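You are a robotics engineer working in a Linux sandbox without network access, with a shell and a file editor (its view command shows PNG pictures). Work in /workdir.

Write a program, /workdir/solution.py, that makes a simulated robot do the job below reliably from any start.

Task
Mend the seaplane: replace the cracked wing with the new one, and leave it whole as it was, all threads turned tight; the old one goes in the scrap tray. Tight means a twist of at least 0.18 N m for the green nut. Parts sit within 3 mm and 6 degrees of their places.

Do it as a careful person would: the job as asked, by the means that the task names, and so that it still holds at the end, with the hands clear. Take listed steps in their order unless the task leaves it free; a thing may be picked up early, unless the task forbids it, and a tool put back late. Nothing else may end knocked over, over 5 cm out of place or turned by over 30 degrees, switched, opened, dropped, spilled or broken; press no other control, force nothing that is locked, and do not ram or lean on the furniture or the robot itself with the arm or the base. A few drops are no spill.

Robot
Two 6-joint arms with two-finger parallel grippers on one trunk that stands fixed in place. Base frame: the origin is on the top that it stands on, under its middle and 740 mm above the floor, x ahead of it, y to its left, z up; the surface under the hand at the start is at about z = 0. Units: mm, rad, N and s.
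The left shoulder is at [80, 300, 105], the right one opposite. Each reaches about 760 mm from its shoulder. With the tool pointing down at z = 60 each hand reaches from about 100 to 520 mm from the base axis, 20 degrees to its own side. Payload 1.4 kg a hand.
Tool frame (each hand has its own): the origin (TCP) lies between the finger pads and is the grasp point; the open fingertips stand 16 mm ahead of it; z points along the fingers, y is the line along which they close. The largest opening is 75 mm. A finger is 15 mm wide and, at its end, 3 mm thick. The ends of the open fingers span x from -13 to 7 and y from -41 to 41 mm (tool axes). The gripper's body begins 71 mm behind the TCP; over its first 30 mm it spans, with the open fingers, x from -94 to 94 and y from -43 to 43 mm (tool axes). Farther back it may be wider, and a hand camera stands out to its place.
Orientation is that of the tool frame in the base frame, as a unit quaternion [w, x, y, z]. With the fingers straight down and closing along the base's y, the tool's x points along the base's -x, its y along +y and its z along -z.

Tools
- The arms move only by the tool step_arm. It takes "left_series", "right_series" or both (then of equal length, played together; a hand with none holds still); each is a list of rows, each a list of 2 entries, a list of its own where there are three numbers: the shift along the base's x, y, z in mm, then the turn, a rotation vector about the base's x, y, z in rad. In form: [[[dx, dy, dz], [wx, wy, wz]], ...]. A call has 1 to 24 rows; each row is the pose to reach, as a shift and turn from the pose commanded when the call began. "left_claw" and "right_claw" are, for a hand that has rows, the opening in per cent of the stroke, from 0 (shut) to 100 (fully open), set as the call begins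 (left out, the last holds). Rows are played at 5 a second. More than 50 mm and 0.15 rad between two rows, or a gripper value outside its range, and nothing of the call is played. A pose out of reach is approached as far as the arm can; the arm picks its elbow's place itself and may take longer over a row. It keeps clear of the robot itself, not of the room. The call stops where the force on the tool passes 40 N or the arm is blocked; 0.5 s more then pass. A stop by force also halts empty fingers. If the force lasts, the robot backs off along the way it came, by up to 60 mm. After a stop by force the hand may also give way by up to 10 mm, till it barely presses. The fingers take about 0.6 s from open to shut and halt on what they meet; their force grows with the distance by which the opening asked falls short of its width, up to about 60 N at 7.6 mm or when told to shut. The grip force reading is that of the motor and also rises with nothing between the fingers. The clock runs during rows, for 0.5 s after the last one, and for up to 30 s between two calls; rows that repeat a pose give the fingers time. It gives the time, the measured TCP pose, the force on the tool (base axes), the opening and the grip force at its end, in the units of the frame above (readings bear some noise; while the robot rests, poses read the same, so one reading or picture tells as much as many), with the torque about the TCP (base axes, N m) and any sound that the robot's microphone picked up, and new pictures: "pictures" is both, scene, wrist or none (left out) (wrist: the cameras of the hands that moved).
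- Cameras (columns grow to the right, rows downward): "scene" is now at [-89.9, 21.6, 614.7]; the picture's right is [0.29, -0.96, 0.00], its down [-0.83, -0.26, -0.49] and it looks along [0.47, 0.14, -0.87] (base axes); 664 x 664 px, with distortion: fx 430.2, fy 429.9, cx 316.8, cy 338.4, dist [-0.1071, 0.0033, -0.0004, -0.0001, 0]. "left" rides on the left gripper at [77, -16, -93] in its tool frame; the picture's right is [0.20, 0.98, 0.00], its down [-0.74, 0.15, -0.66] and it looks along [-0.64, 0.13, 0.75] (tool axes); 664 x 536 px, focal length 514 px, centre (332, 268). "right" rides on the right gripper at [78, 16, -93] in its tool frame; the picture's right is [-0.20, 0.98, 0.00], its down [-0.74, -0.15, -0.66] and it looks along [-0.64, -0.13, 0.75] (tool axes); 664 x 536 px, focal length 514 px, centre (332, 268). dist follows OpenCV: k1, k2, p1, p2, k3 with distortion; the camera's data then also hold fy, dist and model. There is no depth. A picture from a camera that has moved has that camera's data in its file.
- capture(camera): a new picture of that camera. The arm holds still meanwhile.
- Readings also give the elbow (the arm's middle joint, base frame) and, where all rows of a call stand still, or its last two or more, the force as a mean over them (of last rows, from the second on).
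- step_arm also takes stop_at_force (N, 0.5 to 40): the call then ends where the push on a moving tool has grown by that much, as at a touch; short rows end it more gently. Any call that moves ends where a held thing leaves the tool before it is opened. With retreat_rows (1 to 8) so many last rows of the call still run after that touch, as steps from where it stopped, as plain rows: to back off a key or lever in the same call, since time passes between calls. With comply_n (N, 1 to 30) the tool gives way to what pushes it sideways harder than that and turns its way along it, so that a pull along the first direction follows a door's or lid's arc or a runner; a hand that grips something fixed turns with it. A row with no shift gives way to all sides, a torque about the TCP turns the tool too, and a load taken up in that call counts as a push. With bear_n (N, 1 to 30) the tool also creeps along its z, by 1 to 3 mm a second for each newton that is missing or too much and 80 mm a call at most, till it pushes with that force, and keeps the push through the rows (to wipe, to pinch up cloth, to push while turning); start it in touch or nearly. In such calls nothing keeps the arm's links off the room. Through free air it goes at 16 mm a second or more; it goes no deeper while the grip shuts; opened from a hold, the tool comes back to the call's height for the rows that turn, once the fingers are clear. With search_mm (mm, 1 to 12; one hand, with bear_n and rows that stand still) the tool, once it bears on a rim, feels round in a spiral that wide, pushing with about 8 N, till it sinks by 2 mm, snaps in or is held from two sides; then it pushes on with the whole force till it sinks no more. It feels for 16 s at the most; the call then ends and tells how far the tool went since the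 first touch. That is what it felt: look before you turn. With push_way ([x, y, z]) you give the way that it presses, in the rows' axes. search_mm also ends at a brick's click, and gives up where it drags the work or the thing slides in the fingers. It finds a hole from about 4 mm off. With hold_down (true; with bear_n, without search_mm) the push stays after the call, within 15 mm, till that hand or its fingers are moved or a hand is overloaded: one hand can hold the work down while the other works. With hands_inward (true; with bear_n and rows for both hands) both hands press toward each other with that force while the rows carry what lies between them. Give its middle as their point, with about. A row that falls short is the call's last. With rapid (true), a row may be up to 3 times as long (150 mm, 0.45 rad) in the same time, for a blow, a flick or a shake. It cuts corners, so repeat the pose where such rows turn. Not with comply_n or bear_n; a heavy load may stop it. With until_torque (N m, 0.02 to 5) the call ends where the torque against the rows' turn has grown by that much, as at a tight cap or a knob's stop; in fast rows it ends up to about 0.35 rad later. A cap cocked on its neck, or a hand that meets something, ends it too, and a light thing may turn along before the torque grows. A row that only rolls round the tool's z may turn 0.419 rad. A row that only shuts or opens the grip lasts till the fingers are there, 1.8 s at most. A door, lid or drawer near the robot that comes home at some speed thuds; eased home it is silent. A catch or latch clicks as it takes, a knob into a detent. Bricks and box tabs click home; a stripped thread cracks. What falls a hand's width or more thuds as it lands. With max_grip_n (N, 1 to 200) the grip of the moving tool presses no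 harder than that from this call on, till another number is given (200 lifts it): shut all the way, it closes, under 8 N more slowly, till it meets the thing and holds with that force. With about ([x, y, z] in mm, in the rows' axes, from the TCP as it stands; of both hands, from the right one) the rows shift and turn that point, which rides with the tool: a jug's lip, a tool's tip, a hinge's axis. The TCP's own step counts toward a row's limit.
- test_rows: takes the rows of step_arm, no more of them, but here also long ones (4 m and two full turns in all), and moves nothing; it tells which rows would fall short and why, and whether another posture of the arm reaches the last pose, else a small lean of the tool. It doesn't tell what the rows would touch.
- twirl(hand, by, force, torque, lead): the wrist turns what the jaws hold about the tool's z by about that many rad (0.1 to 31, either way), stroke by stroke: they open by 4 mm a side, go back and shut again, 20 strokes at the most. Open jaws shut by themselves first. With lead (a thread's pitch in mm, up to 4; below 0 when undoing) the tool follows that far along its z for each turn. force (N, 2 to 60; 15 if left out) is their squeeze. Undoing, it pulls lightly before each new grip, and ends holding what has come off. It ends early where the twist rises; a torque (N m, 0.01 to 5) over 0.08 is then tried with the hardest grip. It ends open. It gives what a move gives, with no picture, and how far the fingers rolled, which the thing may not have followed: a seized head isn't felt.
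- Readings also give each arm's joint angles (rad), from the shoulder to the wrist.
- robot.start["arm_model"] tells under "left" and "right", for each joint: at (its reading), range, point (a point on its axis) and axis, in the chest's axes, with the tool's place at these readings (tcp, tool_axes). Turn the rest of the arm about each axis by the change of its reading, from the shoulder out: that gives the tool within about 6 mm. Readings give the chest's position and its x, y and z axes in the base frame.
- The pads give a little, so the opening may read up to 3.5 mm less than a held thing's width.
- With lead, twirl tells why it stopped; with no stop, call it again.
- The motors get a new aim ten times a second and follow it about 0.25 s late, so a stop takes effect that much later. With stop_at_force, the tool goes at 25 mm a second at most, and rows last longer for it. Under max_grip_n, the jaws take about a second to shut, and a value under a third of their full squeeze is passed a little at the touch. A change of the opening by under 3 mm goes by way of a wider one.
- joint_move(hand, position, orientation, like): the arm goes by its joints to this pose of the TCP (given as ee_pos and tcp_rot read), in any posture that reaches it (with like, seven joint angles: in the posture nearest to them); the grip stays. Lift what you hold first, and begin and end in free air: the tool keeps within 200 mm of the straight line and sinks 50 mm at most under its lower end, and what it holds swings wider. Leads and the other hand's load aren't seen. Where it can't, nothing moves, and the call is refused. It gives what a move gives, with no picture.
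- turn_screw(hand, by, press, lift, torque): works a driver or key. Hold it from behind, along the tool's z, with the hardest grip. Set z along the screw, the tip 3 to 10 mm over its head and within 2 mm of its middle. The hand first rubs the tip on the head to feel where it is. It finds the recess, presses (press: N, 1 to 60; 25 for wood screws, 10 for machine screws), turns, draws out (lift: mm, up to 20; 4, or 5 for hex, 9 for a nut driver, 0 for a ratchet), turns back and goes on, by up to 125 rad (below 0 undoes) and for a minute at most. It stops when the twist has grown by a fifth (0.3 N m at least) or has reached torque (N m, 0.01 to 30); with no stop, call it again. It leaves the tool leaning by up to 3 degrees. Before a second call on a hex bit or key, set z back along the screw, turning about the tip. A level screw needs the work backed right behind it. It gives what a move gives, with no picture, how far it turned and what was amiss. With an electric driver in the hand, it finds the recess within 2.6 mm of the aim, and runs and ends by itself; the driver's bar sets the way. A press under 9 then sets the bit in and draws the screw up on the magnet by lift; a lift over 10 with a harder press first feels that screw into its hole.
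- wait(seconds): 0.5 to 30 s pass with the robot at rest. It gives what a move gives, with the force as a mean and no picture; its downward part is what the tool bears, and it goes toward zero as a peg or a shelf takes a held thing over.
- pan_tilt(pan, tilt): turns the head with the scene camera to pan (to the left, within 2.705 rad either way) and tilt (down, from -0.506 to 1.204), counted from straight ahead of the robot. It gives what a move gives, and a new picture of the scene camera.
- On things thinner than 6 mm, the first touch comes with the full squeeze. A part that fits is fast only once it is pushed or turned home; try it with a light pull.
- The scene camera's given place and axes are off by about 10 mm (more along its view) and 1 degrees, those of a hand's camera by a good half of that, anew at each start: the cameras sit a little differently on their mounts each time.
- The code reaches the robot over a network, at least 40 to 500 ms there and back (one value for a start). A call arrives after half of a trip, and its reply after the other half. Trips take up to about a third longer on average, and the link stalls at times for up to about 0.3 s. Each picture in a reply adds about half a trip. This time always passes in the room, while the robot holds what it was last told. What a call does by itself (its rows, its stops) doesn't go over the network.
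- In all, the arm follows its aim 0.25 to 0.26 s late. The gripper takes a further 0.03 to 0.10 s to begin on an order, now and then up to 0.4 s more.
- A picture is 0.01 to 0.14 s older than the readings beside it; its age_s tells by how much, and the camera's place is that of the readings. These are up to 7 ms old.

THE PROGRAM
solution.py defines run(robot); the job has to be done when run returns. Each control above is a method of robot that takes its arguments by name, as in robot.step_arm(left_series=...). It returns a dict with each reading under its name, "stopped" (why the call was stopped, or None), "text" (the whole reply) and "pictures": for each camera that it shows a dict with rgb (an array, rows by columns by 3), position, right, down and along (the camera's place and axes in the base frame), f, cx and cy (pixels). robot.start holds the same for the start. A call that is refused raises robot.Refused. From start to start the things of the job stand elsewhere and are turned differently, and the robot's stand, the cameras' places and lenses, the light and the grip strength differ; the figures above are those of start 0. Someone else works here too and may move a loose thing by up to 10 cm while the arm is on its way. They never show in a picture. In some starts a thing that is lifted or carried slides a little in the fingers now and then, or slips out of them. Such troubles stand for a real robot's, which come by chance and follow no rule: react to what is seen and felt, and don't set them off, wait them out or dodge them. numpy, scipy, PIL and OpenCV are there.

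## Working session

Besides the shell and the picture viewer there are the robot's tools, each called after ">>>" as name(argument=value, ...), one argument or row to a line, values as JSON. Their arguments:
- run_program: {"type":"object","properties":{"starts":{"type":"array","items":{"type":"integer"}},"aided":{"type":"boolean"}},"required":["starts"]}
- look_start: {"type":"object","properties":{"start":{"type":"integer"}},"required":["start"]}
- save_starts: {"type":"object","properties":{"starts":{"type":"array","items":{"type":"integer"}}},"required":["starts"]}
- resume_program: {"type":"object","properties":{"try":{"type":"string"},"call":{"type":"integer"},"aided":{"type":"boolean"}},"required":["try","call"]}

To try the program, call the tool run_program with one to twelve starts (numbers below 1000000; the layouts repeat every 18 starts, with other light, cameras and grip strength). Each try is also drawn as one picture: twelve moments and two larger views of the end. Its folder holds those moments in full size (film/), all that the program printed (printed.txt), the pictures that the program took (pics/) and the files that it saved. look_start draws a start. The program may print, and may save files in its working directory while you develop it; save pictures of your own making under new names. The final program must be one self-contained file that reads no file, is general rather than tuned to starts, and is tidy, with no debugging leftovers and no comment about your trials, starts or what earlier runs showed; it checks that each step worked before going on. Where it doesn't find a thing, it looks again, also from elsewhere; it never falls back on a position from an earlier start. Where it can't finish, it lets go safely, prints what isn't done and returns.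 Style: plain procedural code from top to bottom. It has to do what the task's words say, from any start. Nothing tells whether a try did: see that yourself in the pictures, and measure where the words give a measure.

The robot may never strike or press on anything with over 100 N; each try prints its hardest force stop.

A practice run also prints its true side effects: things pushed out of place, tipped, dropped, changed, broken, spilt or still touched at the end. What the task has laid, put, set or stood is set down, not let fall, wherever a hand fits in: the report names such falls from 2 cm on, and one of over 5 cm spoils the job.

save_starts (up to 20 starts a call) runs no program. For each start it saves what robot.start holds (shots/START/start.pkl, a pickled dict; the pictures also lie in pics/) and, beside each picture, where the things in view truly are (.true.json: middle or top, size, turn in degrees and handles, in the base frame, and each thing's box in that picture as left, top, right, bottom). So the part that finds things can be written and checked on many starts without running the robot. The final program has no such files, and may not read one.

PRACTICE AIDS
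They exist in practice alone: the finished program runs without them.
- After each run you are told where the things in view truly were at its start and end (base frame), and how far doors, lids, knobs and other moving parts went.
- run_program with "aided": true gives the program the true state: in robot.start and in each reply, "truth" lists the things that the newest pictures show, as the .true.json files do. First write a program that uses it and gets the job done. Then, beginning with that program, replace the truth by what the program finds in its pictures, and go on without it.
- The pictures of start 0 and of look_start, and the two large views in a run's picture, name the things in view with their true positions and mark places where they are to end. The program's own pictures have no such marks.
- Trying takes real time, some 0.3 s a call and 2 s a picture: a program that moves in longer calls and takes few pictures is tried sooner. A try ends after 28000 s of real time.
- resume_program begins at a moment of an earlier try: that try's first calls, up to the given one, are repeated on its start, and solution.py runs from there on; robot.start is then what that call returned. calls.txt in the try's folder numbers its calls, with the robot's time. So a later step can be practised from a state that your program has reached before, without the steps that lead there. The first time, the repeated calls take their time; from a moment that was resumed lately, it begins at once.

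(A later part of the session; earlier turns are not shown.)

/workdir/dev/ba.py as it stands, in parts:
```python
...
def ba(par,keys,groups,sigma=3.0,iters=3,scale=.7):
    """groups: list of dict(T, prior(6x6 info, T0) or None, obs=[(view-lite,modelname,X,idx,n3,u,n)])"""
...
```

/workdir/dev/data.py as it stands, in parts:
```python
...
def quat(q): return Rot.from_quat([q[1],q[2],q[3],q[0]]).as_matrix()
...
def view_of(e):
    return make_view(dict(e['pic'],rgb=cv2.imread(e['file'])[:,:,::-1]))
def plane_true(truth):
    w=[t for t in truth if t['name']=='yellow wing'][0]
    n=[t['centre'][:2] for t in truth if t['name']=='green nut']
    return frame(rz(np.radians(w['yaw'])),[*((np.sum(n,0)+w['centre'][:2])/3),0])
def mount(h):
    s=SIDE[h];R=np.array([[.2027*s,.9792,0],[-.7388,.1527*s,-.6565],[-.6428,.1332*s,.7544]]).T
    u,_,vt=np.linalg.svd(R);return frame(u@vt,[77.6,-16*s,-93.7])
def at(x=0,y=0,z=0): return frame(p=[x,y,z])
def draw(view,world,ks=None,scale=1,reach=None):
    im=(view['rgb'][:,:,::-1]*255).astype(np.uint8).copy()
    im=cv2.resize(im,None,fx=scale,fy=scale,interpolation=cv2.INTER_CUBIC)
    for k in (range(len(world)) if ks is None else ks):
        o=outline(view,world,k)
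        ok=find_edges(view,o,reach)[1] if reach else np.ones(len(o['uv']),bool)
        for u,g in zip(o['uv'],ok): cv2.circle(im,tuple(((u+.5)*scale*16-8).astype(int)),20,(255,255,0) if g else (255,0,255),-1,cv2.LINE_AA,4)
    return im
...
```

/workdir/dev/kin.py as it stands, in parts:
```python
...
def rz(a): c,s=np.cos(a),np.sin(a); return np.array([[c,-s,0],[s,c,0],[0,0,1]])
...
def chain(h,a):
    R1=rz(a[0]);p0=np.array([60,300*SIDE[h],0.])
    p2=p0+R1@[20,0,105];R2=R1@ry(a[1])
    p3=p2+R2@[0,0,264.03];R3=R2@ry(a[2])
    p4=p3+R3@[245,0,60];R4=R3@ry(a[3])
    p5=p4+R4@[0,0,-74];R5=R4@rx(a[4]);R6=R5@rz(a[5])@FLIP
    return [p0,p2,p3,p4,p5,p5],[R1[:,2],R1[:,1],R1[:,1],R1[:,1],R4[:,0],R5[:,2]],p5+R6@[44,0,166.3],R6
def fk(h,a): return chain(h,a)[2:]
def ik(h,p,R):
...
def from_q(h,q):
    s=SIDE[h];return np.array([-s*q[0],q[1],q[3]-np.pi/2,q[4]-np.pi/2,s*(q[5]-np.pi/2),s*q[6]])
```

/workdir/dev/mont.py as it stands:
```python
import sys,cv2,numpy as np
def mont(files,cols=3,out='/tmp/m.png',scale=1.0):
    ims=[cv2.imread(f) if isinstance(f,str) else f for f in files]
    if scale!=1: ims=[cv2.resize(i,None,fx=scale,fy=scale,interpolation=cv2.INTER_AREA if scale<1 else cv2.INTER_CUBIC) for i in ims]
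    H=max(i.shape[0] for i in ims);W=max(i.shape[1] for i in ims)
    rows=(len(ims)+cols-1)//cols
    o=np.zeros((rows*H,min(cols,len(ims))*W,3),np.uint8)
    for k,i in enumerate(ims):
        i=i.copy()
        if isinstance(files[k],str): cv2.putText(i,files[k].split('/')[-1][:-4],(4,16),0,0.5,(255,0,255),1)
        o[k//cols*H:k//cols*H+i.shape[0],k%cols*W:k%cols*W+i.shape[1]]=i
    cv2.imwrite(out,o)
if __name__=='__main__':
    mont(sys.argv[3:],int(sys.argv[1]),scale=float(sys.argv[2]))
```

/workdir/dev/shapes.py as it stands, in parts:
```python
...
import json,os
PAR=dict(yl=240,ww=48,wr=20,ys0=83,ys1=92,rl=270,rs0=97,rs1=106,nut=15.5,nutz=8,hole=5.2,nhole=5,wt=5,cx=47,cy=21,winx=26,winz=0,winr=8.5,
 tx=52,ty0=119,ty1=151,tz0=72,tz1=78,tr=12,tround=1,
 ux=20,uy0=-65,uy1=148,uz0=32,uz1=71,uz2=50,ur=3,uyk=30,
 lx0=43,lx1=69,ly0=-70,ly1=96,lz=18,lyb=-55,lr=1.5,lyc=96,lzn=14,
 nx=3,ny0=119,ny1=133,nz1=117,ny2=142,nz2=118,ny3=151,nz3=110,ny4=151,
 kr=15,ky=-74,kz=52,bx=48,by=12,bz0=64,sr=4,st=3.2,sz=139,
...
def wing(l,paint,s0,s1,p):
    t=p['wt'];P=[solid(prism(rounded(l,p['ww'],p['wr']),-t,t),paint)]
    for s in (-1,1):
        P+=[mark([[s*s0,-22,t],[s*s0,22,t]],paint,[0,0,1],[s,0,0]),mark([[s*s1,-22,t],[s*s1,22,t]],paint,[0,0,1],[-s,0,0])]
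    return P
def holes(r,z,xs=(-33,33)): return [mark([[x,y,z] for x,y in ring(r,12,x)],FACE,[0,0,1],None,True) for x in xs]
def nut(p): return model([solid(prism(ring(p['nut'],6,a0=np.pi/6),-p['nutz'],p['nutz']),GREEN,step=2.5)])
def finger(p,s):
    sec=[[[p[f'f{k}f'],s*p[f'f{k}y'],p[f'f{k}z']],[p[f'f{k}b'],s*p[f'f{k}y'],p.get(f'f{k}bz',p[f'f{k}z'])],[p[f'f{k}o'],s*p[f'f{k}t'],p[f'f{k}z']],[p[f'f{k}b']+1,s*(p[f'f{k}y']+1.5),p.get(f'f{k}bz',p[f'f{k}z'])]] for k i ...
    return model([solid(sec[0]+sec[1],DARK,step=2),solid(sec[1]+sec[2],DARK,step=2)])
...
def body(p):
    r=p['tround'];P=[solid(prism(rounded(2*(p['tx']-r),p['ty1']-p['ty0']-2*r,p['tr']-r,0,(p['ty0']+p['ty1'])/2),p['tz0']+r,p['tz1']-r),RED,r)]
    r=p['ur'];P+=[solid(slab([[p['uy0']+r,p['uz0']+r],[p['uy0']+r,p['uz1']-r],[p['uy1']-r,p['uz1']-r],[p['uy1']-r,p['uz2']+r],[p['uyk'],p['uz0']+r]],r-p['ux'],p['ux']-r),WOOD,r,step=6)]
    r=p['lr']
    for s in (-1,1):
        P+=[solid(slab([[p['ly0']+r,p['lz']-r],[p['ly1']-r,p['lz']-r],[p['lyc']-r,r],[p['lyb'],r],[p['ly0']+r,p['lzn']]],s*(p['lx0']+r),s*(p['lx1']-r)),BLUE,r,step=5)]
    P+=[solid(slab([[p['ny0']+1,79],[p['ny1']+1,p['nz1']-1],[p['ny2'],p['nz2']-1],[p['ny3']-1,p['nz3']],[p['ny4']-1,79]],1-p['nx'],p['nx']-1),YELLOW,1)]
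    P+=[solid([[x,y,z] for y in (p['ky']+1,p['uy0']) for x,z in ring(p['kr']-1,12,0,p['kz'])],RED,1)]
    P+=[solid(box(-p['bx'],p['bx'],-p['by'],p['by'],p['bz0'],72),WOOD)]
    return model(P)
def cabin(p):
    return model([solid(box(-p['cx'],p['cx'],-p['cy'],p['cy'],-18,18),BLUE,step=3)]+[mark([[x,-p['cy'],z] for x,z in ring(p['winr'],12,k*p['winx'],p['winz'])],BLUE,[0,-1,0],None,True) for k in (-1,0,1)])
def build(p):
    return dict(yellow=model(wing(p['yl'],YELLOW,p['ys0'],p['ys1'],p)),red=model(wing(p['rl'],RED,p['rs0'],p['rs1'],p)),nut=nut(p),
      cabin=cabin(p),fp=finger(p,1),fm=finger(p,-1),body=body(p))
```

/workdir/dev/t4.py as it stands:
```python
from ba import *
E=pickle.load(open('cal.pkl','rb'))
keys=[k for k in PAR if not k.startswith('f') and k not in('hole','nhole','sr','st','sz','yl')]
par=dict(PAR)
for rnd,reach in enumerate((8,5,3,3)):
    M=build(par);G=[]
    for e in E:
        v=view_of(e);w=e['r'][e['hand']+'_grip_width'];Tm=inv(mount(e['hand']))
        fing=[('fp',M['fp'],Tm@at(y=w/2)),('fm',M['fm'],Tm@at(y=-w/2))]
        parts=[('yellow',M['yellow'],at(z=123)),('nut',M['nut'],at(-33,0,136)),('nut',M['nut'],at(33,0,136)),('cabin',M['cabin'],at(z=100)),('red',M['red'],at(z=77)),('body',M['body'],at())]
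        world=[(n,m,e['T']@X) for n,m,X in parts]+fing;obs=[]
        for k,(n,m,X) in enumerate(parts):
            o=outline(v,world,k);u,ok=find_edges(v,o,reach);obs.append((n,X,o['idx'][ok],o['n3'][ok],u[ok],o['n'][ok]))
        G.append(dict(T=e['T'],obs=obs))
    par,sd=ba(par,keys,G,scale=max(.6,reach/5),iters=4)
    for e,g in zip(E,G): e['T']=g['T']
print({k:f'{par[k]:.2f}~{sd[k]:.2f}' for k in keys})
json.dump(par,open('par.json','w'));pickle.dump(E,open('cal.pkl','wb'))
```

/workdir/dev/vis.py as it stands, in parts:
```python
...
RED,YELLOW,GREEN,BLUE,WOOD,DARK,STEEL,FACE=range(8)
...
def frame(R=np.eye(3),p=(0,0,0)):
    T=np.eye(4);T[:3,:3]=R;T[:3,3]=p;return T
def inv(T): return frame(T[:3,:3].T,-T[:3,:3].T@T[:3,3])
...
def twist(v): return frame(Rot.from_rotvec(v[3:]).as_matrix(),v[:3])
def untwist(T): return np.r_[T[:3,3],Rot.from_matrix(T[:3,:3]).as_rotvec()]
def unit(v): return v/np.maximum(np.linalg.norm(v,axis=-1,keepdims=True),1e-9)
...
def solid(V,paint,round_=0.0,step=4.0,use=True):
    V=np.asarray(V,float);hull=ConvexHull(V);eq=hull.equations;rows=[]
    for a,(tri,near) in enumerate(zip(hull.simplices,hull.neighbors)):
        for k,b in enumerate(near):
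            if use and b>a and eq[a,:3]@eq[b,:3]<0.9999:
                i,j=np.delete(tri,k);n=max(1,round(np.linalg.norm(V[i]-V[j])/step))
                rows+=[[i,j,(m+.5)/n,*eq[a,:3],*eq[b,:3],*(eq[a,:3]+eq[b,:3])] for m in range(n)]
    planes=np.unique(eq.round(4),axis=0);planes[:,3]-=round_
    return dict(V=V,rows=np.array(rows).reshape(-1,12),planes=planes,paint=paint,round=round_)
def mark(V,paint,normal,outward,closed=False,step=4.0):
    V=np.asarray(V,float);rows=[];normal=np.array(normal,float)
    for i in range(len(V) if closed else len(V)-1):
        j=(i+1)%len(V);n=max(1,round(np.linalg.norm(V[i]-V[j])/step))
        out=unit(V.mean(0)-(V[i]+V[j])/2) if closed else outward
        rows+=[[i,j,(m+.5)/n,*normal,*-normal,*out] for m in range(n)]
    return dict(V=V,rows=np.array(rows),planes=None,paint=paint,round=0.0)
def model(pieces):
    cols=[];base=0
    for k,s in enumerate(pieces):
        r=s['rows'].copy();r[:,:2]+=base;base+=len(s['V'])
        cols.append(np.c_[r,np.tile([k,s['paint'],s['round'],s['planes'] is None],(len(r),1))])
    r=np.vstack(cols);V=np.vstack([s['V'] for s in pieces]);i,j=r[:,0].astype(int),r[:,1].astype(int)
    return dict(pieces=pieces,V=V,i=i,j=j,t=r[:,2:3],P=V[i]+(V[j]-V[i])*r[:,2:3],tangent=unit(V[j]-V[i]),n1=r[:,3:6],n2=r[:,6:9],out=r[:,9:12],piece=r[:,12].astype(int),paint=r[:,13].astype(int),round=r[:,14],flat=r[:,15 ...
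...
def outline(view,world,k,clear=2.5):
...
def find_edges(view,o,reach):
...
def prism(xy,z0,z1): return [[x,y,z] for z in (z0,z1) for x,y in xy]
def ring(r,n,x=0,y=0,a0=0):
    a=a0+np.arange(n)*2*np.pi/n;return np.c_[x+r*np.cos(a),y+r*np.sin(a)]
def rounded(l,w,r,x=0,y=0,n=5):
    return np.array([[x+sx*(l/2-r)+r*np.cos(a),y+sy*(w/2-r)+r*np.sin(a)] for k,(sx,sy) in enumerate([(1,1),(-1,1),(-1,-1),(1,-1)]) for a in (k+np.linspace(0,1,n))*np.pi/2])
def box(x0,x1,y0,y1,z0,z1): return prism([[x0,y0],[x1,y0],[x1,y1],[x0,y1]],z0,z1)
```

View /tmp/m.png

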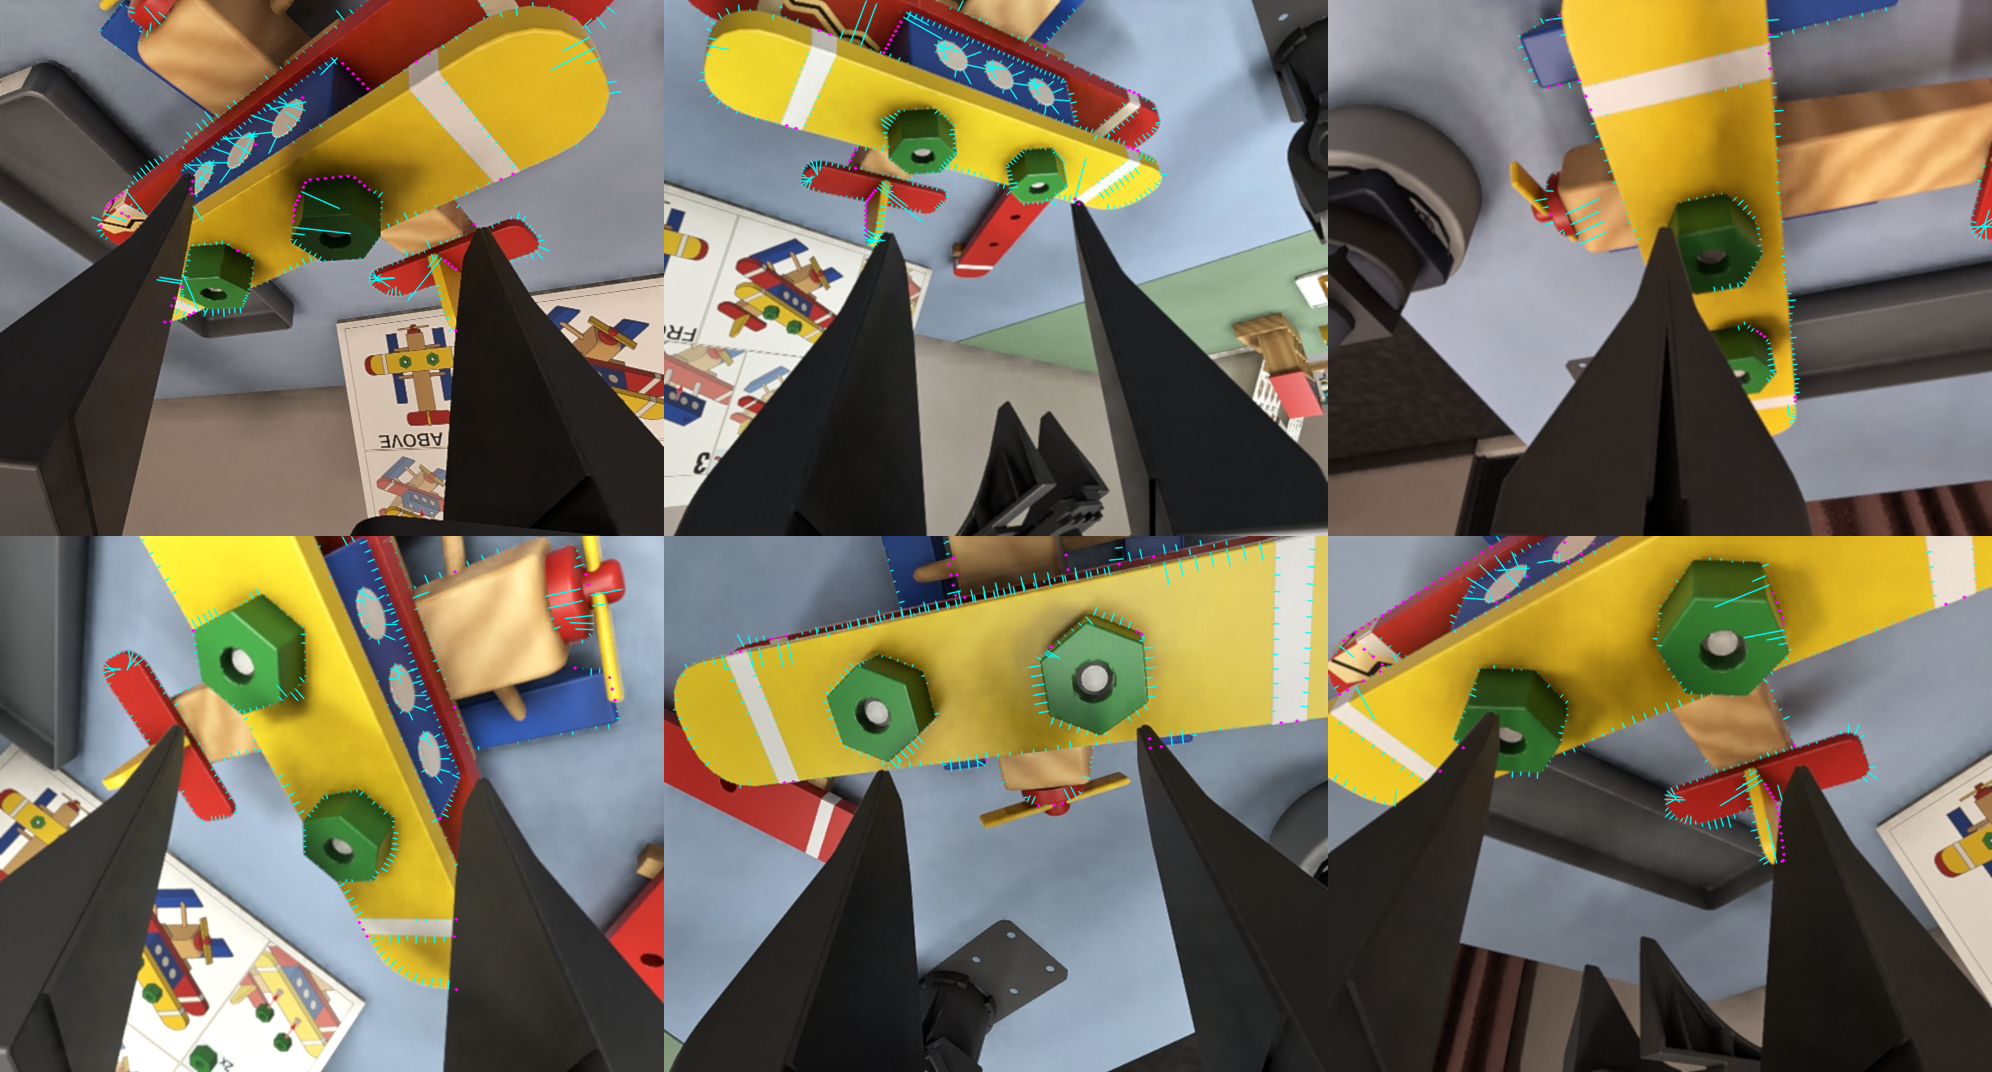

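```bash
cd /workdir/dev; python3 - <<'E'
s=open('vis.py').read()
s=s.replace("""    planes=np.unique(eq.round(4),axis=0);planes[:,3]-=round_
""","""    normals=eq[:,:3]
    if round_>1: normals=np.vstack([normals,unit(np.array(rows)[:,9:12])])
    normals=np.unique(normals.round(4),axis=0)
    planes=np.c_[normals,-(V@normals.T).max(0)-round_]
""")
open('vis.py','w').write(s)
s=open('shapes.py').read()
s=s.replace("PAR=dict(","PAR=dict(wb=.5,nb=.5,cb=.5,winy=.5,tr2=12,fe=0,")
s=s.replace("t=p['wt'];P=[solid(prism(rounded(l,p['ww'],p['wr']),-t,t),paint)]","t=p['wt'];b=p['wb'];P=[solid(prism(rounded(l-2*b,p['ww']-2*b,p['wr']-b),b-t,t-b),paint,b)]")
s=s.replace("prism(ring(p['nut'],6,a0=np.pi/6),-p['nutz'],p['nutz']),GREEN,step=2.5)","prism(ring(p['nut']-p['nb']/.866,6,a0=np.pi/6),p['nb']-p['nutz'],p['nutz']-p['nb']),GREEN,p['nb'],step=2.5)")
s=s.replace("return model([solid(box(-p['cx'],p['cx'],-p['cy'],p['cy'],-18,18),BLUE,step=3)]+[mark([[x,-p['cy'],z]","b=p['cb']\n    return model([solid(box(b-p['cx'],p['cx']-b,b-p['cy'],p['cy']-b,b-18,18-b),BLUE,b,step=3)]+[mark([[x,-p['cy']-p['winy'],z]")
s=s.replace("prism(rounded(2*(p['tx']-r),p['ty1']-p['ty0']-2*r,p['tr']-r,0,(p['ty0']+p['ty1'])/2),","prism(np.vstack([rounded(2*(p['tx']-r),p['ty1']-p['ty0']-2*r,p[k]-r,0,(p['ty0']+p['ty1'])/2)[q] for k,q in (('tr',slice(0,10)),('tr2',slice(10,20)))]),")
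open('shapes.py','w').write(s)
E
sed -i 's/enumerate((8,5,3,3))/enumerate((4,3,3))/' t4.py; python3 t4.py
cat > t6.py <<'E'
from ba import *
from mont import mont
E=pickle.load(open('cal.pkl','rb'))
sets={}
for e in E: sets.setdefault((e['run'],e['hand']),[]).append((e,e['r'][e['hand']+'_grip_width']))
for s in range(58):
    st=pickle.load(open(f'../shots/{s}/start.pkl','rb'))
    for h in ('left','right'):
        if s not in (0,1,8,17): sets[(s,h)]=[(dict(pic={k:v for k,v in st['pictures'][h].items() if k!='rgb'},file=f'../shots/{s}/pics/000_{h}.png'),st[h+'_grip_width'])]
keys=[k for k in PAR if k.startswith('f') and k not in('fe','f3z','f3b','f0z','f0y','f2z')]
par=dict(PAR)
T={k:inv(mount(k[1])) for k in sets}
for rnd,reach in enumerate((40,30,20,12,8,5,3,3)):
    M=build(par);G=[]
    for k,L in sets.items():
        obs=[]
        for e,w in L[::2]:
            v=view_of(e);parts=[('fp',M['fp'],at(y=w/2)),('fm',M['fm'],at(y=-w/2))];world=[(n,m,T[k]@X) for n,m,X in parts]
            for j,(n,m,X) in enumerate(parts):
                o=outline(v,world,j);u,ok=find_edges(v,o,reach);ok&=(o['P'][:,2]>-44)&(o['uv'][:,1]<470);obs.append((n,X,o['idx'][ok],o['n3'][ok],u[ok],o['n'][ok]))
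        T0=inv(mount(k[1]));A=np.zeros((6,6));A[:3,:3]=A[3:,3:]=np.eye(3);c=mount(k[1])[:3,3]
        A[:3,3:]=np.array([[0,c[2],-c[1]],[-c[2],0,c[0]],[c[1],-c[0],0]])
        I=A.T@np.diag([1/9]*3+[1/.008**2]*3)@A*(8 if reach<10 else 200)
        G.append(dict(T=T[k],obs=obs,prior=(I,T0)))
    par,sd=ba(par,keys,G,scale=max(.6,reach/5),iters=5,sigma=1.0)
    for k,g in zip(sets,G): T[k]=g['T']
print({k:f'{par[k]:.2f}~{sd[k]:.2f}' for k in keys})
D=np.array([untwist(inv(mount(k[1]))@inv(T[k])) for k in sets])*[1,1,1,57.3,57.3,57.3]
print(D.mean(0),D.std(0));print(D[:12])
json.dump(par,open('par.json','w'));pickle.dump(T,open('mounts.pkl','wb'))
ims=[]
for k in [list(sets)[i] for i in (0,1,2,3,20,31)]:
    e,w=sets[k][-1];v=view_of(e);ims.append(draw(v,[('fp',M['fp'],T[k]@at(y=w/2)),('fm',M['fm'],T[k]@at(y=-w/2))],reach=2))
mont(ims)
E
python3 t6.py
```

```text
n 83567 med 0.2012964728818128 p90 0.7866574341333081
n 83009 med 0.19131344155148577 p90 0.7440584661309431
n 83003 med 0.19090188097019384 p90 0.7518556622793013
{'wb': '0.70~0.03', 'nb': '0.41~0.06', 'cb': '2.17~0.08', 'winy': '0.26~0.03', 'tr2': '10.03~0.12', 'ww': '47.83~0.02', 'wr': '19.89~0.03', 'ys0': '79.52~0.01', 'ys1': '88.56~0.01', 'rl': '270.17~0.05', 'rs0': '94.53~0.02', 'rs1': '103.64~0.02', 'nut': '15.30~0.01', 'nutz': '7.83~0.03', 'wt': '5.01~0.01', 'cx': '47.32~0.02', 'cy': '21.01~0.03', 'winx': '26.01~0.02', 'winz': '0.22~0.03', 'winr': '8.47~0.01', 'tx': '51.72~0.04', 'ty0': '118.12~0.05', 'ty1': '149.79~0.06', 'tz0': '72.64~0.09', 'tz1': '77.95~0.09', 'tr': '8.01~0.12', 'tround': '0.69~0.19', 'ux': '19.86~0.02', 'uy0': '-64.85~0.03', 'uy1': '148.04~2.94', 'uz0': '33.85~0.09', 'uz1': '72.23~0.07', 'uz2': '55.25~0.61', 'ur': '3.22~0.12', 'uyk': '39.45~0.50', 'lx0': '43.26~0.03', 'lx1': '68.92~0.03',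 'ly0': '-69.73~0.03', 'ly1': '96.12~0.05', 'lz': '18.79~0.10', 'lyb': '-49.76~0.43', 'lr': '1.88~0.17', 'lyc': '75.77~0.59', 'lzn': '16.22~0.17', 'nx': '2.87~0.02', 'ny0': '116.23~0.05', 'ny1': '133.16~0.09', 'nz1': '115.04~0.12', 'ny2': '144.97~0.16', 'nz2': '116.58~0.09', 'ny3': '151.38~0.16', 'nz3': '111.27~0.17', 'ny4': '150.06~0.37', 'kr': '15.79~0.03', 'ky': '-72.98~0.03', 'kz': '53.21~0.05', 'bx': '48.00~3.00', 'by': '12.00~3.00', 'bz0': '64.00~3.00'}
n 27180 med 1.0802658565057353 p90 4.10987611082244
n 27464 med 0.6198429672924234 p90 2.6949627151685562
n 27051 med 0.5855812108007801 p90 2.7609448364737816
n 26954 med 0.5844044626923726 p90 3.79018027883508
n 26859 med 0.22654080180160668 p90 0.8741411193157292
n 27125 med 0.20369371937505185 p90 0.7724388301467295
n 26906 med 0.24744341925879018 p90 1.121492463619429
n 26971 med 0.23065025540370088 p90 0.8849735364146303
{'f0f': '5.78~0.12', 'f0b': '-4.82~0.12', 'f0t': '2.77~0.03', 'f1z': '-10.89~0.07', 'f1f': '11.64~0.10', 'f1b': '-15.46~0.11', 'f1t': '7.52~0.02', 'f2f': '-6.61~0.91', 'f2b': '-65.25~0.18', 'f2t': '23.82~0.05', 'f0o': '5.84~0.10', 'f1o': '5.85~0.10', 'f2o': '5.78~0.11', 'f1y': '0.07~0.01', 'f2y': '3.22~0.03', 'f0bz': '15.85~0.07', 'f1bz': '5.28~0.05'}
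[-0.18 -0.27  0.26  0.01 -0.01 -0.02] [2.9  3.29 6.01 0.22 0.2  0.25]
[[ -1.01   1.05  -1.44   0.19  -0.17  -0.25]
 [  2.69  -3.52   5.16   0.27   0.15  -0.39]
 [  0.44  -4.89   0.97   0.63  -0.36  -0.3 ]
 [ -1.31   4.     0.05  -0.02  -0.06  -0.07]
 [ -0.29  -3.09   2.9    0.36   0.06  -0.06]
 [ -5.3   -2.6    8.99   0.35   0.54  -0.02]
 [  3.11  -2.17   3.96  -0.6   -0.22   0.07]
 [ -0.28  -3.    -7.93   0.15  -0.14  -0.24]
 [ -2.99   3.41  -6.19  -0.05  -0.2    0.02]
 [ -0.59  -1.78 -12.24   0.11  -0.12  -0.23]
 [  0.96   0.33  -2.59  -0.01  -0.19  -0.19]
 [ -1.04  -0.95  -0.49   0.17   0.26   0.36]]
```

View /tmp/m.png

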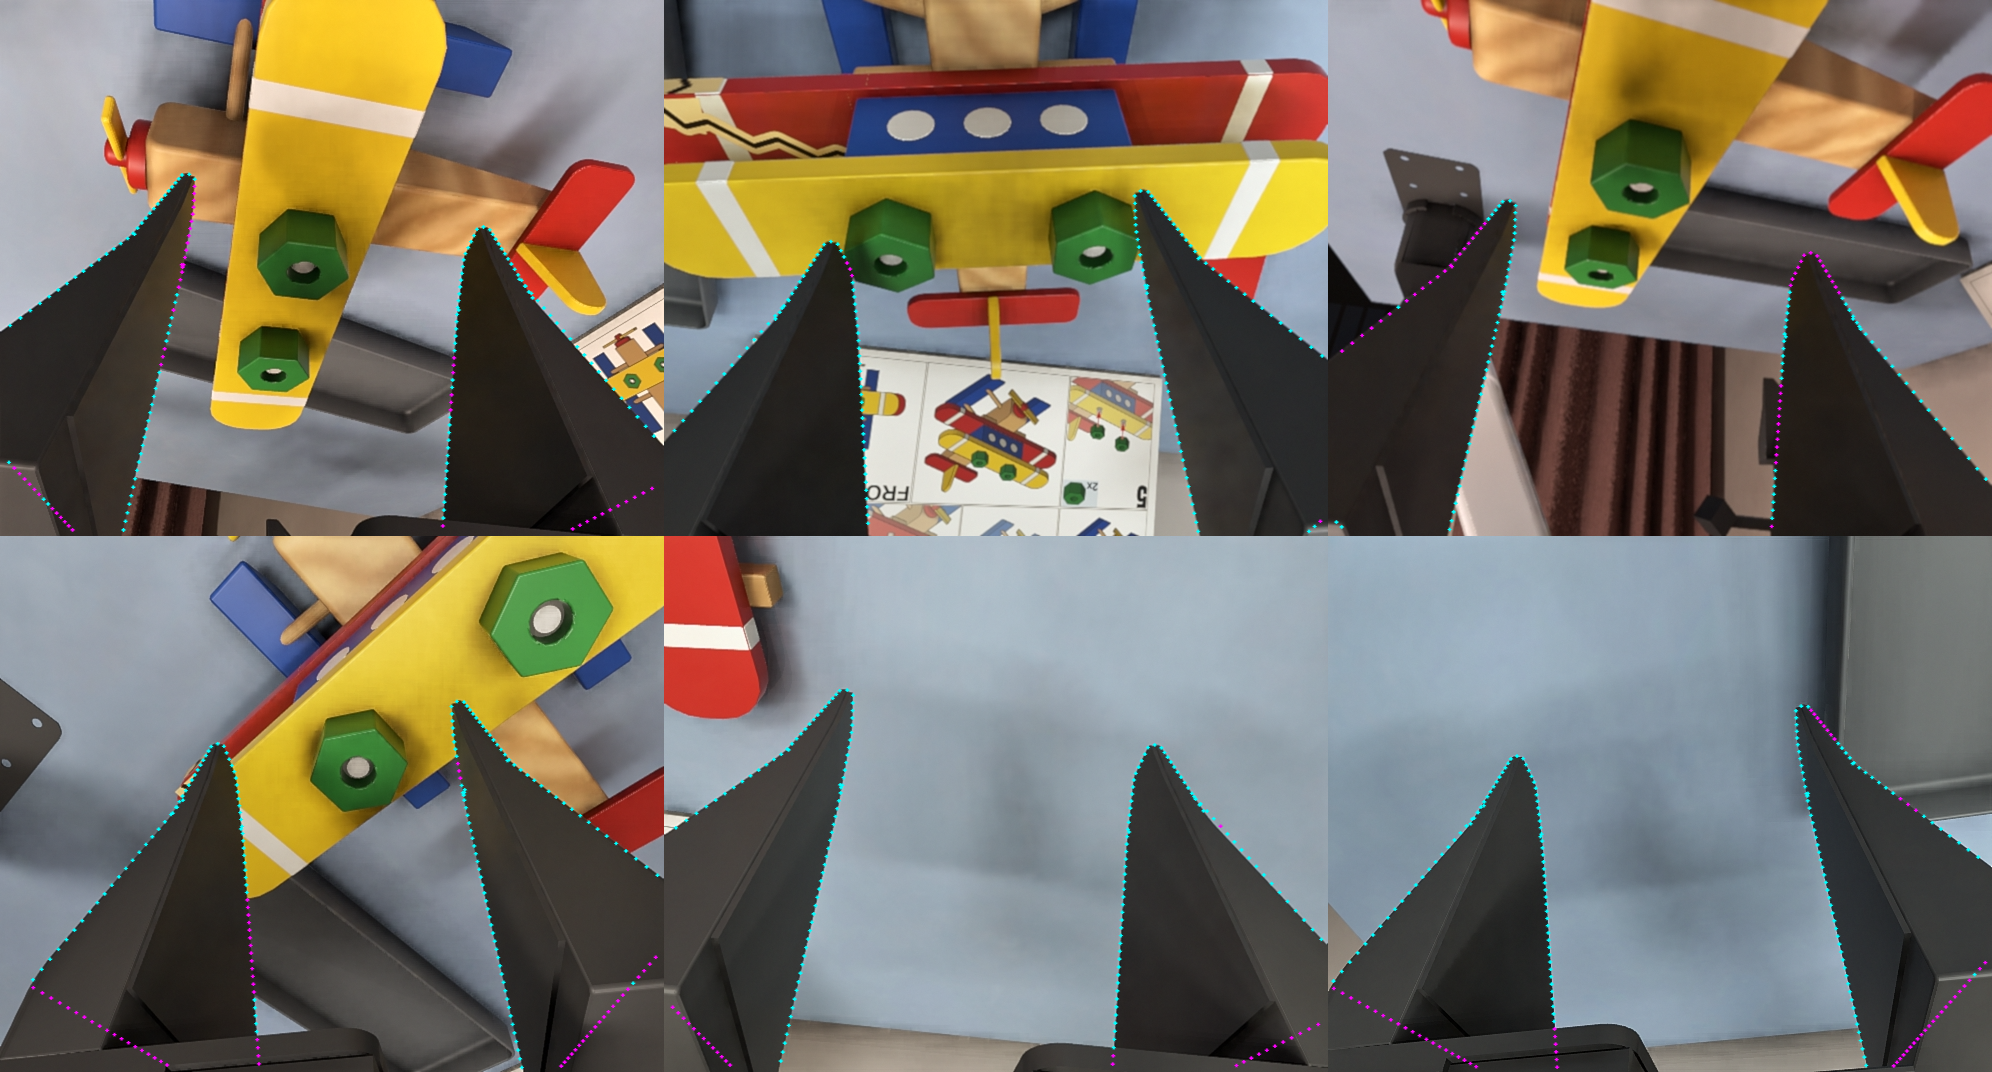

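```bash
cd /workdir/dev; python3 - <<'E'
s=open('shapes.py').read()
s=s.replace("sec=[[[p[f'f{k}f'],s*p[f'f{k}y'],p[f'f{k}z']]","sec=[[[p['f0f'],s*p[f'f{k}y']*p['fe'],p[f'f{k}z']]").replace("[p[f'f{k}o'],s*p[f'f{k}t']","[p['f0f']-1e-2,s*p[f'f{k}t']")
open('shapes.py','w').write(s)
s=open('t6.py').read()
s=s.replace("('fe','f3z','f3b','f0z','f0y','f2z')","('f3z','f3b','f0z','f0y','f2z','f1f','f2f','f0o','f1o','f2o')").replace("(40,30,20,12,8,5,3,3)","(6,4,3,3)").replace("T={k:inv(mount(k[1])) for k in sets}","T=pickle.load(open('mounts.pkl','rb'))")
open('t6.py','w').write(s)
E
python3 t6.py | head -7
cat > t7.py <<'E'
from ba import *
from scipy.optimize import least_squares
E=pickle.load(open('cal.pkl','rb'));MT=pickle.load(open('mounts.pkl','rb'))
def grav(h,a):
    pts,axs,p,R=chain(h,a)
    coms=[None,(pts[1]+pts[2])/2,(pts[2]+pts[3])/2,pts[3],pts[4],pts[4]+R@[5,0,70]];ms=[0,1.47,.98,.47,.4,.65]
    return np.array([sum(np.cross(coms[j]-pts[i],[0,0,-9.81e-3*ms[j]])@axs[i] for j in range(max(i,1),6)) for i in range(6)])
for key in list(MT)[:8]:
    h=key[1];L=[e for e in E if (e['run'],e['hand'])==key]
    Tc=[view_of(e)['T'] for e in L];Tr=[frame(quat(e['r'][h+'_tcp_rot']),e['r'][h+'_ee_pos']) for e in L]
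    D=np.array([untwist(inv(mount(h))@inv(a)@b) for a,b in zip(Tr,Tc)]);m=mount(h)@twist(D.mean(0))
    A=[ik(h,*(lambda T:(T[:3,3],T[:3,:3]))(t@inv(m))) for t in Tc];G=[grav(h,a) for a in A]
    Lg=pickle.load(open(key[0]+'/log.pkl','rb'))
    Sg=[np.sign(a-from_q(h,Lg[e['i']-1][2][h+'_joint angles'])) for a,e in zip(A,L)]
    P0=plane_true(L[0]['truth'])
    print(key,'mount read',m[:3,3],D.std(0)*[1,1,1,57,57,57])
    for mode in (0,1,2,3):
        def res(x):
            o=[]
            for a,g,sg,e in zip(A,G,Sg,L):
                p,R=fk(h,a+x[:6]+(mode>0)*x[6:12]*g+(mode>1)*x[12:18]*sg+(mode>2)*x[27:33]*np.tanh(g/.1))
                meas=P0@frame(rz(x[20]),[x[18],x[19],0])@inv(e['T'])@MT[key]@twist(x[21:27])
                o.append(np.r_[p-meas[:3,3],Rot.from_matrix(R@meas[:3,:3].T).as_rotvec()*150])
            return np.r_[np.ravel(o),x[6:18]*3,x[18:20]*.7,x[20]*50,x[21:24]*.5,x[24:27]*100,x[27:]*3]
        r=least_squares(res,np.zeros(33));x=r.x;o=r.fun[:6*len(L)].reshape(-1,6)
        print('  ',mode,'rms',o.std(0)*[1,1,1,.38,.38,.38],*([] if mode!=2 else ['\n      off',np.degrees(x[:6]),'comp',np.degrees(x[6:12]),'\n      back',np.degrees(x[12:18]),'mnt',x[21:27]*[1,1,1,57,57,57]]),*([np.degrees(x[27:])] if mode==3 else []))
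print(np.mean(G,0),np.std(G,0))
E
python3 t7.py
```

```text
n 26122 med 0.19627559462712885 p90 0.7162112837618783
n 26015 med 0.19427245359454853 p90 0.676460122080826
n 25785 med 0.19412032346558836 p90 0.6400559952848585
n 25955 med 0.19677675895602034 p90 0.6486831475931266
{'fe': '0.72~0.02', 'f0f': '5.88~0.10', 'f0b': '-4.76~0.12', 'f0t': '2.76~0.01', 'f1z': '-11.02~0.05', 'f1b': '-14.90~0.11', 'f1t': '7.57~0.02', 'f2b': '-65.53~0.18', 'f2t': '23.85~0.02', 'f1y': '-0.02~0.01', 'f2y': '3.27~0.03', 'f0bz': '15.88~0.06', 'f1bz': '5.54~0.05'}
[-0.18 -0.32  0.3   0.02 -0.01 -0.02] [2.98 3.36 6.01 0.21 0.17 0.26]
[[ -1.21   0.99  -1.42   0.18  -0.08  -0.26]
('../runs/004_start0', 'left') mount read [ 77.61 -16.39 -93.33] [0.24 0.24 0.3  0.1  0.06 0.05]
   0 rms [0.63 0.77 0.93 0.19 0.13 0.19]
   1 rms [0.55 0.65 0.87 0.19 0.15 0.18]
   2 rms [0.43 0.6  0.88 0.2  0.14 0.2 ] 
      off [ 0.4   1.06 -0.68  1.7   1.75 -5.66] comp [ 0.   -0.06  0.14  0.94 -0.57  6.08] 
      back [-0.11  0.    0.    0.04 -0.04  0.  ] mnt [-0.4   1.05 -0.48 -0.16  0.01 -0.06]
   3 rms [0.4  0.59 0.88 0.19 0.14 0.2 ] [ 0.    2.12  0.   -0.13  0.8   0.76]
('../runs/004_start0', 'right') mount read [ 77.93  16.32 -94.49] [0.44 0.23 0.17 0.1  0.06 0.07]
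   0 rms [0.73 0.49 0.69 0.1  0.1  0.19]
   1 rms [0.72 0.5  0.67 0.11 0.08 0.19]
   2 rms [0.47 0.38 0.65 0.11 0.07 0.15] 
      off [ 0.72  0.75  0.11  0.11 -2.12  1.35] comp [ 0.   -0.02  0.03  0.42  1.71 -2.42] 
      back [-0.11  0.01  0.    0.01 -0.02 -0.04] mnt [-0.54 -0.57  1.25  0.09 -0.02  0.04]
   3 rms [0.47 0.38 0.65 0.11 0.07 0.15] [ 0.   -0.   -0.    0.45 -0.09 -0.3 ]
('../runs/004_start1', 'left') mount read [ 77.17 -16.05 -93.31] [0.43 0.19 0.19 0.07 0.1  0.09]
   0 rms [0.65 0.51 0.9  0.14 0.1  0.19]
   1 rms [0.62 0.48 0.89 0.14 0.08 0.19]
   2 rms [0.55 0.46 0.86 0.13 0.09 0.15] 
      off [ 1.41  0.16  1.18  1.38 -1.09  0.36] comp [ 0.    0.05 -0.11  0.42  1.36  0.85] 
      back [-0.07 -0.    0.06  0.02  0.03 -0.03] mnt [-0.1   0.59  0.42 -0.02 -0.02 -0.04]
   3 rms [0.53 0.45 0.86 0.13 0.09 0.14] [-0.    0.   -0.    0.04  0.52  0.1 ]
('../runs/004_start1', 'right') mount read [ 77.02  15.54 -94.06] [0.72 0.49 0.44 0.09 0.06 0.08]
   0 rms [0.53 0.49 0.49 0.11 0.13 0.14]
   1 rms [0.49 0.39 0.5  0.09 0.07 0.14]
   2 rms [0.39 0.31 0.5  0.09 0.06 0.09] 
      off [-1.35 -0.18  1.33  1.26  0.86 -0.52] comp [ 0.    0.03 -0.12  0.78  1.62 -0.36] 
      back [-0.09 -0.02 -0.02  0.01 -0.03 -0.03] mnt [ 0.33 -0.07  0.67  0.14 -0.01  0.  ]
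   3 rms [0.39 0.31 0.51 0.09 0.05 0.09] [-0.   -0.    0.    0.06  0.17 -0.04]
('../runs/004_start17', 'left') mount read [ 77.55 -16.22 -93.43] [0.28 0.24 0.18 0.06 0.06 0.04]
   0 rms [0.56 0.51 0.77 0.15 0.13 0.18]
   1 rms [0.52 0.5  0.76 0.15 0.1  0.18]
   2 rms [0.44 0.4  0.73 0.13 0.1  0.15] 
      off [0.1  0.09 0.33 0.77 1.19 1.56] comp [ 0.    0.06 -0.02  0.41  0.62 -0.83] 
      back [-0.11 -0.06  0.01 -0.01 -0.05 -0.04] mnt [-0.35  0.48  0.97  0.    0.   -0.03]
   3 rms [0.44 0.4  0.73 0.14 0.09 0.15] [ 0.    0.    0.   -0.19 -0.02 -0.1 ]
('../runs/004_start17', 'right') mount read [ 77.74  16.32 -94.05] [0.35 0.25 0.19 0.05 0.05 0.05]
   0 rms [1.15 1.92 0.84 1.45 1.03 0.92]
   1 rms [1.11 1.88 0.93 1.43 1.01 0.88]
   2 rms [1.04 1.78 0.96 1.41 1.01 0.87] 
      off [-1.92  0.67  5.64  1.49  0.22 -0.95] comp [ 0.   -0.02 -0.81  0.69 -2.02 24.88] 
      back [-0.13 -0.19 -0.05 -0.04 -0.02 -0.16] mnt [-0.35 -0.33  4.58 -0.37 -0.02  0.38]
   3 rms [1.05 1.8  0.96 1.4  1.   0.87] [-0.    0.   -0.   -0.78  0.49  3.12]
('../runs/004_start8', 'left') mount read [ 77.29 -15.75 -93.26] [0.28 0.31 0.19 0.04 0.05 0.06]
   0 rms [0.56 0.49 0.59 0.08 0.1  0.15]
   1 rms [0.55 0.47 0.57 0.09 0.09 0.15]
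   2 rms [0.38 0.31 0.53 0.09 0.06 0.1 ] 
      off [ 1.56  0.69 -0.4   2.43 -0.35 -0.34] comp [-0.   -0.01  0.14  0.16  1.24 -3.48] 
      back [-0.13  0.    0.04  0.01 -0.01 -0.03] mnt [ 0.03 -0.15  0.13  0.03  0.12  0.01]
   3 rms [0.38 0.3  0.53 0.09 0.06 0.1 ] [-0.   -0.    0.    1.43  0.31 -0.47]
('../runs/004_start8', 'right') mount read [ 77.06  15.38 -93.8 ] [0.52 0.41 0.43 0.05 0.05 0.04]
   0 rms [0.57 0.55 0.56 0.11 0.13 0.19]
   1 rms [0.49 0.43 0.52 0.12 0.1  0.19]
   2 rms [0.42 0.3  0.51 0.11 0.09 0.13] 
      off [ 0.23 -0.34  0.83  0.16 -0.44 -1.81] comp [-0.    0.06 -0.09  0.57  1.76  3.75] 
      back [-0.1  -0.02  0.   -0.02 -0.03 -0.09] mnt [ 0.22  0.44  1.17 -0.1   0.1  -0.03]
   3 rms [0.41 0.31 0.51 0.11 0.08 0.13] [-0.    0.    0.    0.24  0.17  0.51]
[ 0.    4.28  5.16  0.35  0.02 -0.  ] [0.   1.49 0.17 0.16 0.06 0.01]
```

```bash
cd /workdir/dev; cat > t8.py <<'E'
from ba import *
from scipy.optimize import least_squares
from t7lib import grav
E=pickle.load(open('cal.pkl','rb'));MT=pickle.load(open('mounts.pkl','rb'))
for key in [list(MT)[i] for i in (0,1,2,3,4,6,7)]:
    h=key[1];L=[e for e in E if (e['run'],e['hand'])==key]
    Tc=[frame(np.array([e['pic'][k] for k in('right','down','along')]).T,e['pic']['position']) for e in L];Tr=[frame(quat(e['r'][h+'_tcp_rot']),e['r'][h+'_ee_pos']) for e in L]
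    D=np.array([untwist(inv(mount(h))@inv(a)@b) for a,b in zip(Tr,Tc)]);m=mount(h)@twist(D.mean(0))
    IK=lambda T:ik(h,T[:3,3],T[:3,:3])
    A1=np.array([IK(t@inv(m)) for t in Tc]);A2=np.array([IK(t) for t in Tr]);A3=np.array([from_q(h,e['r'][h+'_joint angles']) for e in L])
    print(key,np.degrees((A1-A2).std(0)),np.degrees((A3-A2).std(0)))
    Lg=pickle.load(open(key[0]+'/log.pkl','rb'))
    P0=plane_true(L[0]['truth'])
    for nm,A in (('cam',A1),('tcp',A2),('q',A3),('tcp+q',(A2+A3)/2)):
        G=[grav(h,a) for a in A]
        Sg=[np.sign(a-from_q(h,Lg[e['i']-1][2][h+'_joint angles'])) for a,e in zip(A,L)]
        def res(x):
            o=[]
            for a,g,sg,e in zip(A,G,Sg,L):
                p,R=fk(h,a+x[:6]+x[6:12]*g+x[12:18]*sg)
                meas=P0@frame(rz(x[20]),[x[18],x[19],0])@inv(e['T'])@MT[key]@twist(x[21:27])
                o.append(np.r_[p-meas[:3,3],Rot.from_matrix(R@meas[:3,:3].T).as_rotvec()*150])
            return np.r_[np.ravel(o),x[6:12]*10,x[12:18]*3,x[18:20]*.7,x[20]*50,x[21:24]*.5,x[24:27]*100]
        r=least_squares(res,np.zeros(27));x=r.x;o=r.fun[:6*len(L)].reshape(-1,6)
        print('  ',nm,'rms',o.std(0)*[1,1,1,.38,.38,.38],*([] if nm!='tcp' else ['comp',np.degrees(x[6:12]),'back',np.degrees(x[12:18]),'mnt',x[21:24]]))
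E
sed -n '1,/return np.array(\[sum/p' t7.py | grep -v "^E=" > t7lib.py; python3 t8.py
```

```text
('../runs/004_start0', 'left') [0.04 0.05 0.07 0.07 0.07 0.07] [0.04 0.06 0.06 0.06 0.06 0.08]
   cam rms [0.43 0.61 0.88 0.19 0.15 0.2 ]
   tcp rms [0.41 0.59 0.81 0.18 0.15 0.2 ] comp [-0.   -0.06  0.13  0.93 -0.61  1.97] back [-0.11  0.01  0.01  0.04 -0.03 -0.  ] mnt [-0.22  0.65 -0.47]
   q rms [0.46 0.54 0.83 0.19 0.15 0.2 ]
   tcp+q rms [0.41 0.56 0.82 0.18 0.15 0.2 ]
('../runs/004_start0', 'right') [0.06 0.08 0.11 0.09 0.07 0.07] [0.04 0.06 0.07 0.08 0.06 0.06]
   cam rms [0.47 0.38 0.65 0.11 0.07 0.15]
   tcp rms [0.51 0.33 0.62 0.11 0.07 0.15] comp [-0.   -0.    0.08  0.21  1.8  -0.5 ] back [-0.11 -0.   -0.    0.01 -0.02 -0.04] mnt [-0.15 -0.14  0.93]
   q rms [0.47 0.36 0.64 0.11 0.07 0.14]
   tcp+q rms [0.49 0.33 0.63 0.1  0.07 0.14]
('../runs/004_start1', 'left') [0.07 0.09 0.12 0.11 0.08 0.08] [0.05 0.06 0.07 0.07 0.06 0.08]
   cam rms [0.55 0.46 0.86 0.13 0.09 0.15]
   tcp rms [0.52 0.45 0.78 0.13 0.1  0.14] comp [-0.    0.05 -0.08  0.34  1.66  0.4 ] back [-0.07 -0.01  0.06  0.01  0.03 -0.04] mnt [-0.26  0.5   0.52]
   q rms [0.53 0.45 0.84 0.13 0.11 0.14]
   tcp+q rms [0.52 0.44 0.8  0.13 0.1  0.14]
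('../runs/004_start1', 'right') [0.12 0.16 0.15 0.09 0.09 0.12] [0.04 0.04 0.07 0.07 0.07 0.07]
   cam rms [0.39 0.31 0.5  0.09 0.06 0.09]
   tcp rms [0.39 0.24 0.38 0.08 0.06 0.1 ] comp [-0.    0.03 -0.01  0.7   1.51  0.05] back [-0.09 -0.02 -0.01  0.02 -0.05 -0.04] mnt [-0.1  -0.37 -0.1 ]
   q rms [0.37 0.27 0.33 0.07 0.06 0.08]
   tcp+q rms [0.37 0.24 0.34 0.07 0.06 0.09]
('../runs/004_start17', 'left') [0.05 0.06 0.08 0.07 0.05 0.06] [0.05 0.07 0.07 0.08 0.06 0.06]
   cam rms [0.44 0.4  0.72 0.13 0.1  0.15]
   tcp rms [0.4  0.39 0.67 0.13 0.11 0.14] comp [ 0.    0.06 -0.05  0.56  0.76 -0.06] back [-0.1  -0.05  0.02  0.01 -0.03 -0.03] mnt [-0.28  0.32  0.75]
   q rms [0.44 0.4  0.72 0.14 0.1  0.17]
   tcp+q rms [0.41 0.38 0.69 0.13 0.1  0.15]
('../runs/004_start8', 'left') [0.04 0.07 0.13 0.08 0.06 0.05] [0.05 0.05 0.07 0.08 0.08 0.07]
   cam rms [0.38 0.32 0.53 0.09 0.06 0.11]
   tcp rms [0.41 0.36 0.62 0.11 0.07 0.12] comp [ 0.   -0.02  0.15  0.21  1.17 -0.74] back [-0.13  0.01  0.05  0.01 -0.   -0.02] mnt [-0.12  0.16  0.18]
   q rms [0.39 0.39 0.64 0.11 0.07 0.12]
   tcp+q rms [0.39 0.36 0.62 0.1  0.06 0.11]
('../runs/004_start8', 'right') [0.11 0.1  0.13 0.08 0.07 0.12] [0.05 0.06 0.06 0.07 0.07 0.07]
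   cam rms [0.42 0.3  0.51 0.11 0.09 0.13]
   tcp rms [0.4  0.31 0.49 0.12 0.1  0.13] comp [-0.    0.05  0.02  0.5   1.48  0.61] back [-0.11  0.01  0.01 -0.01 -0.03 -0.09] mnt [-0.19 -0.2   0.94]
   q rms [0.45 0.34 0.49 0.11 0.11 0.14]
   tcp+q rms [0.41 0.31 0.48 0.11 0.1  0.13]
```

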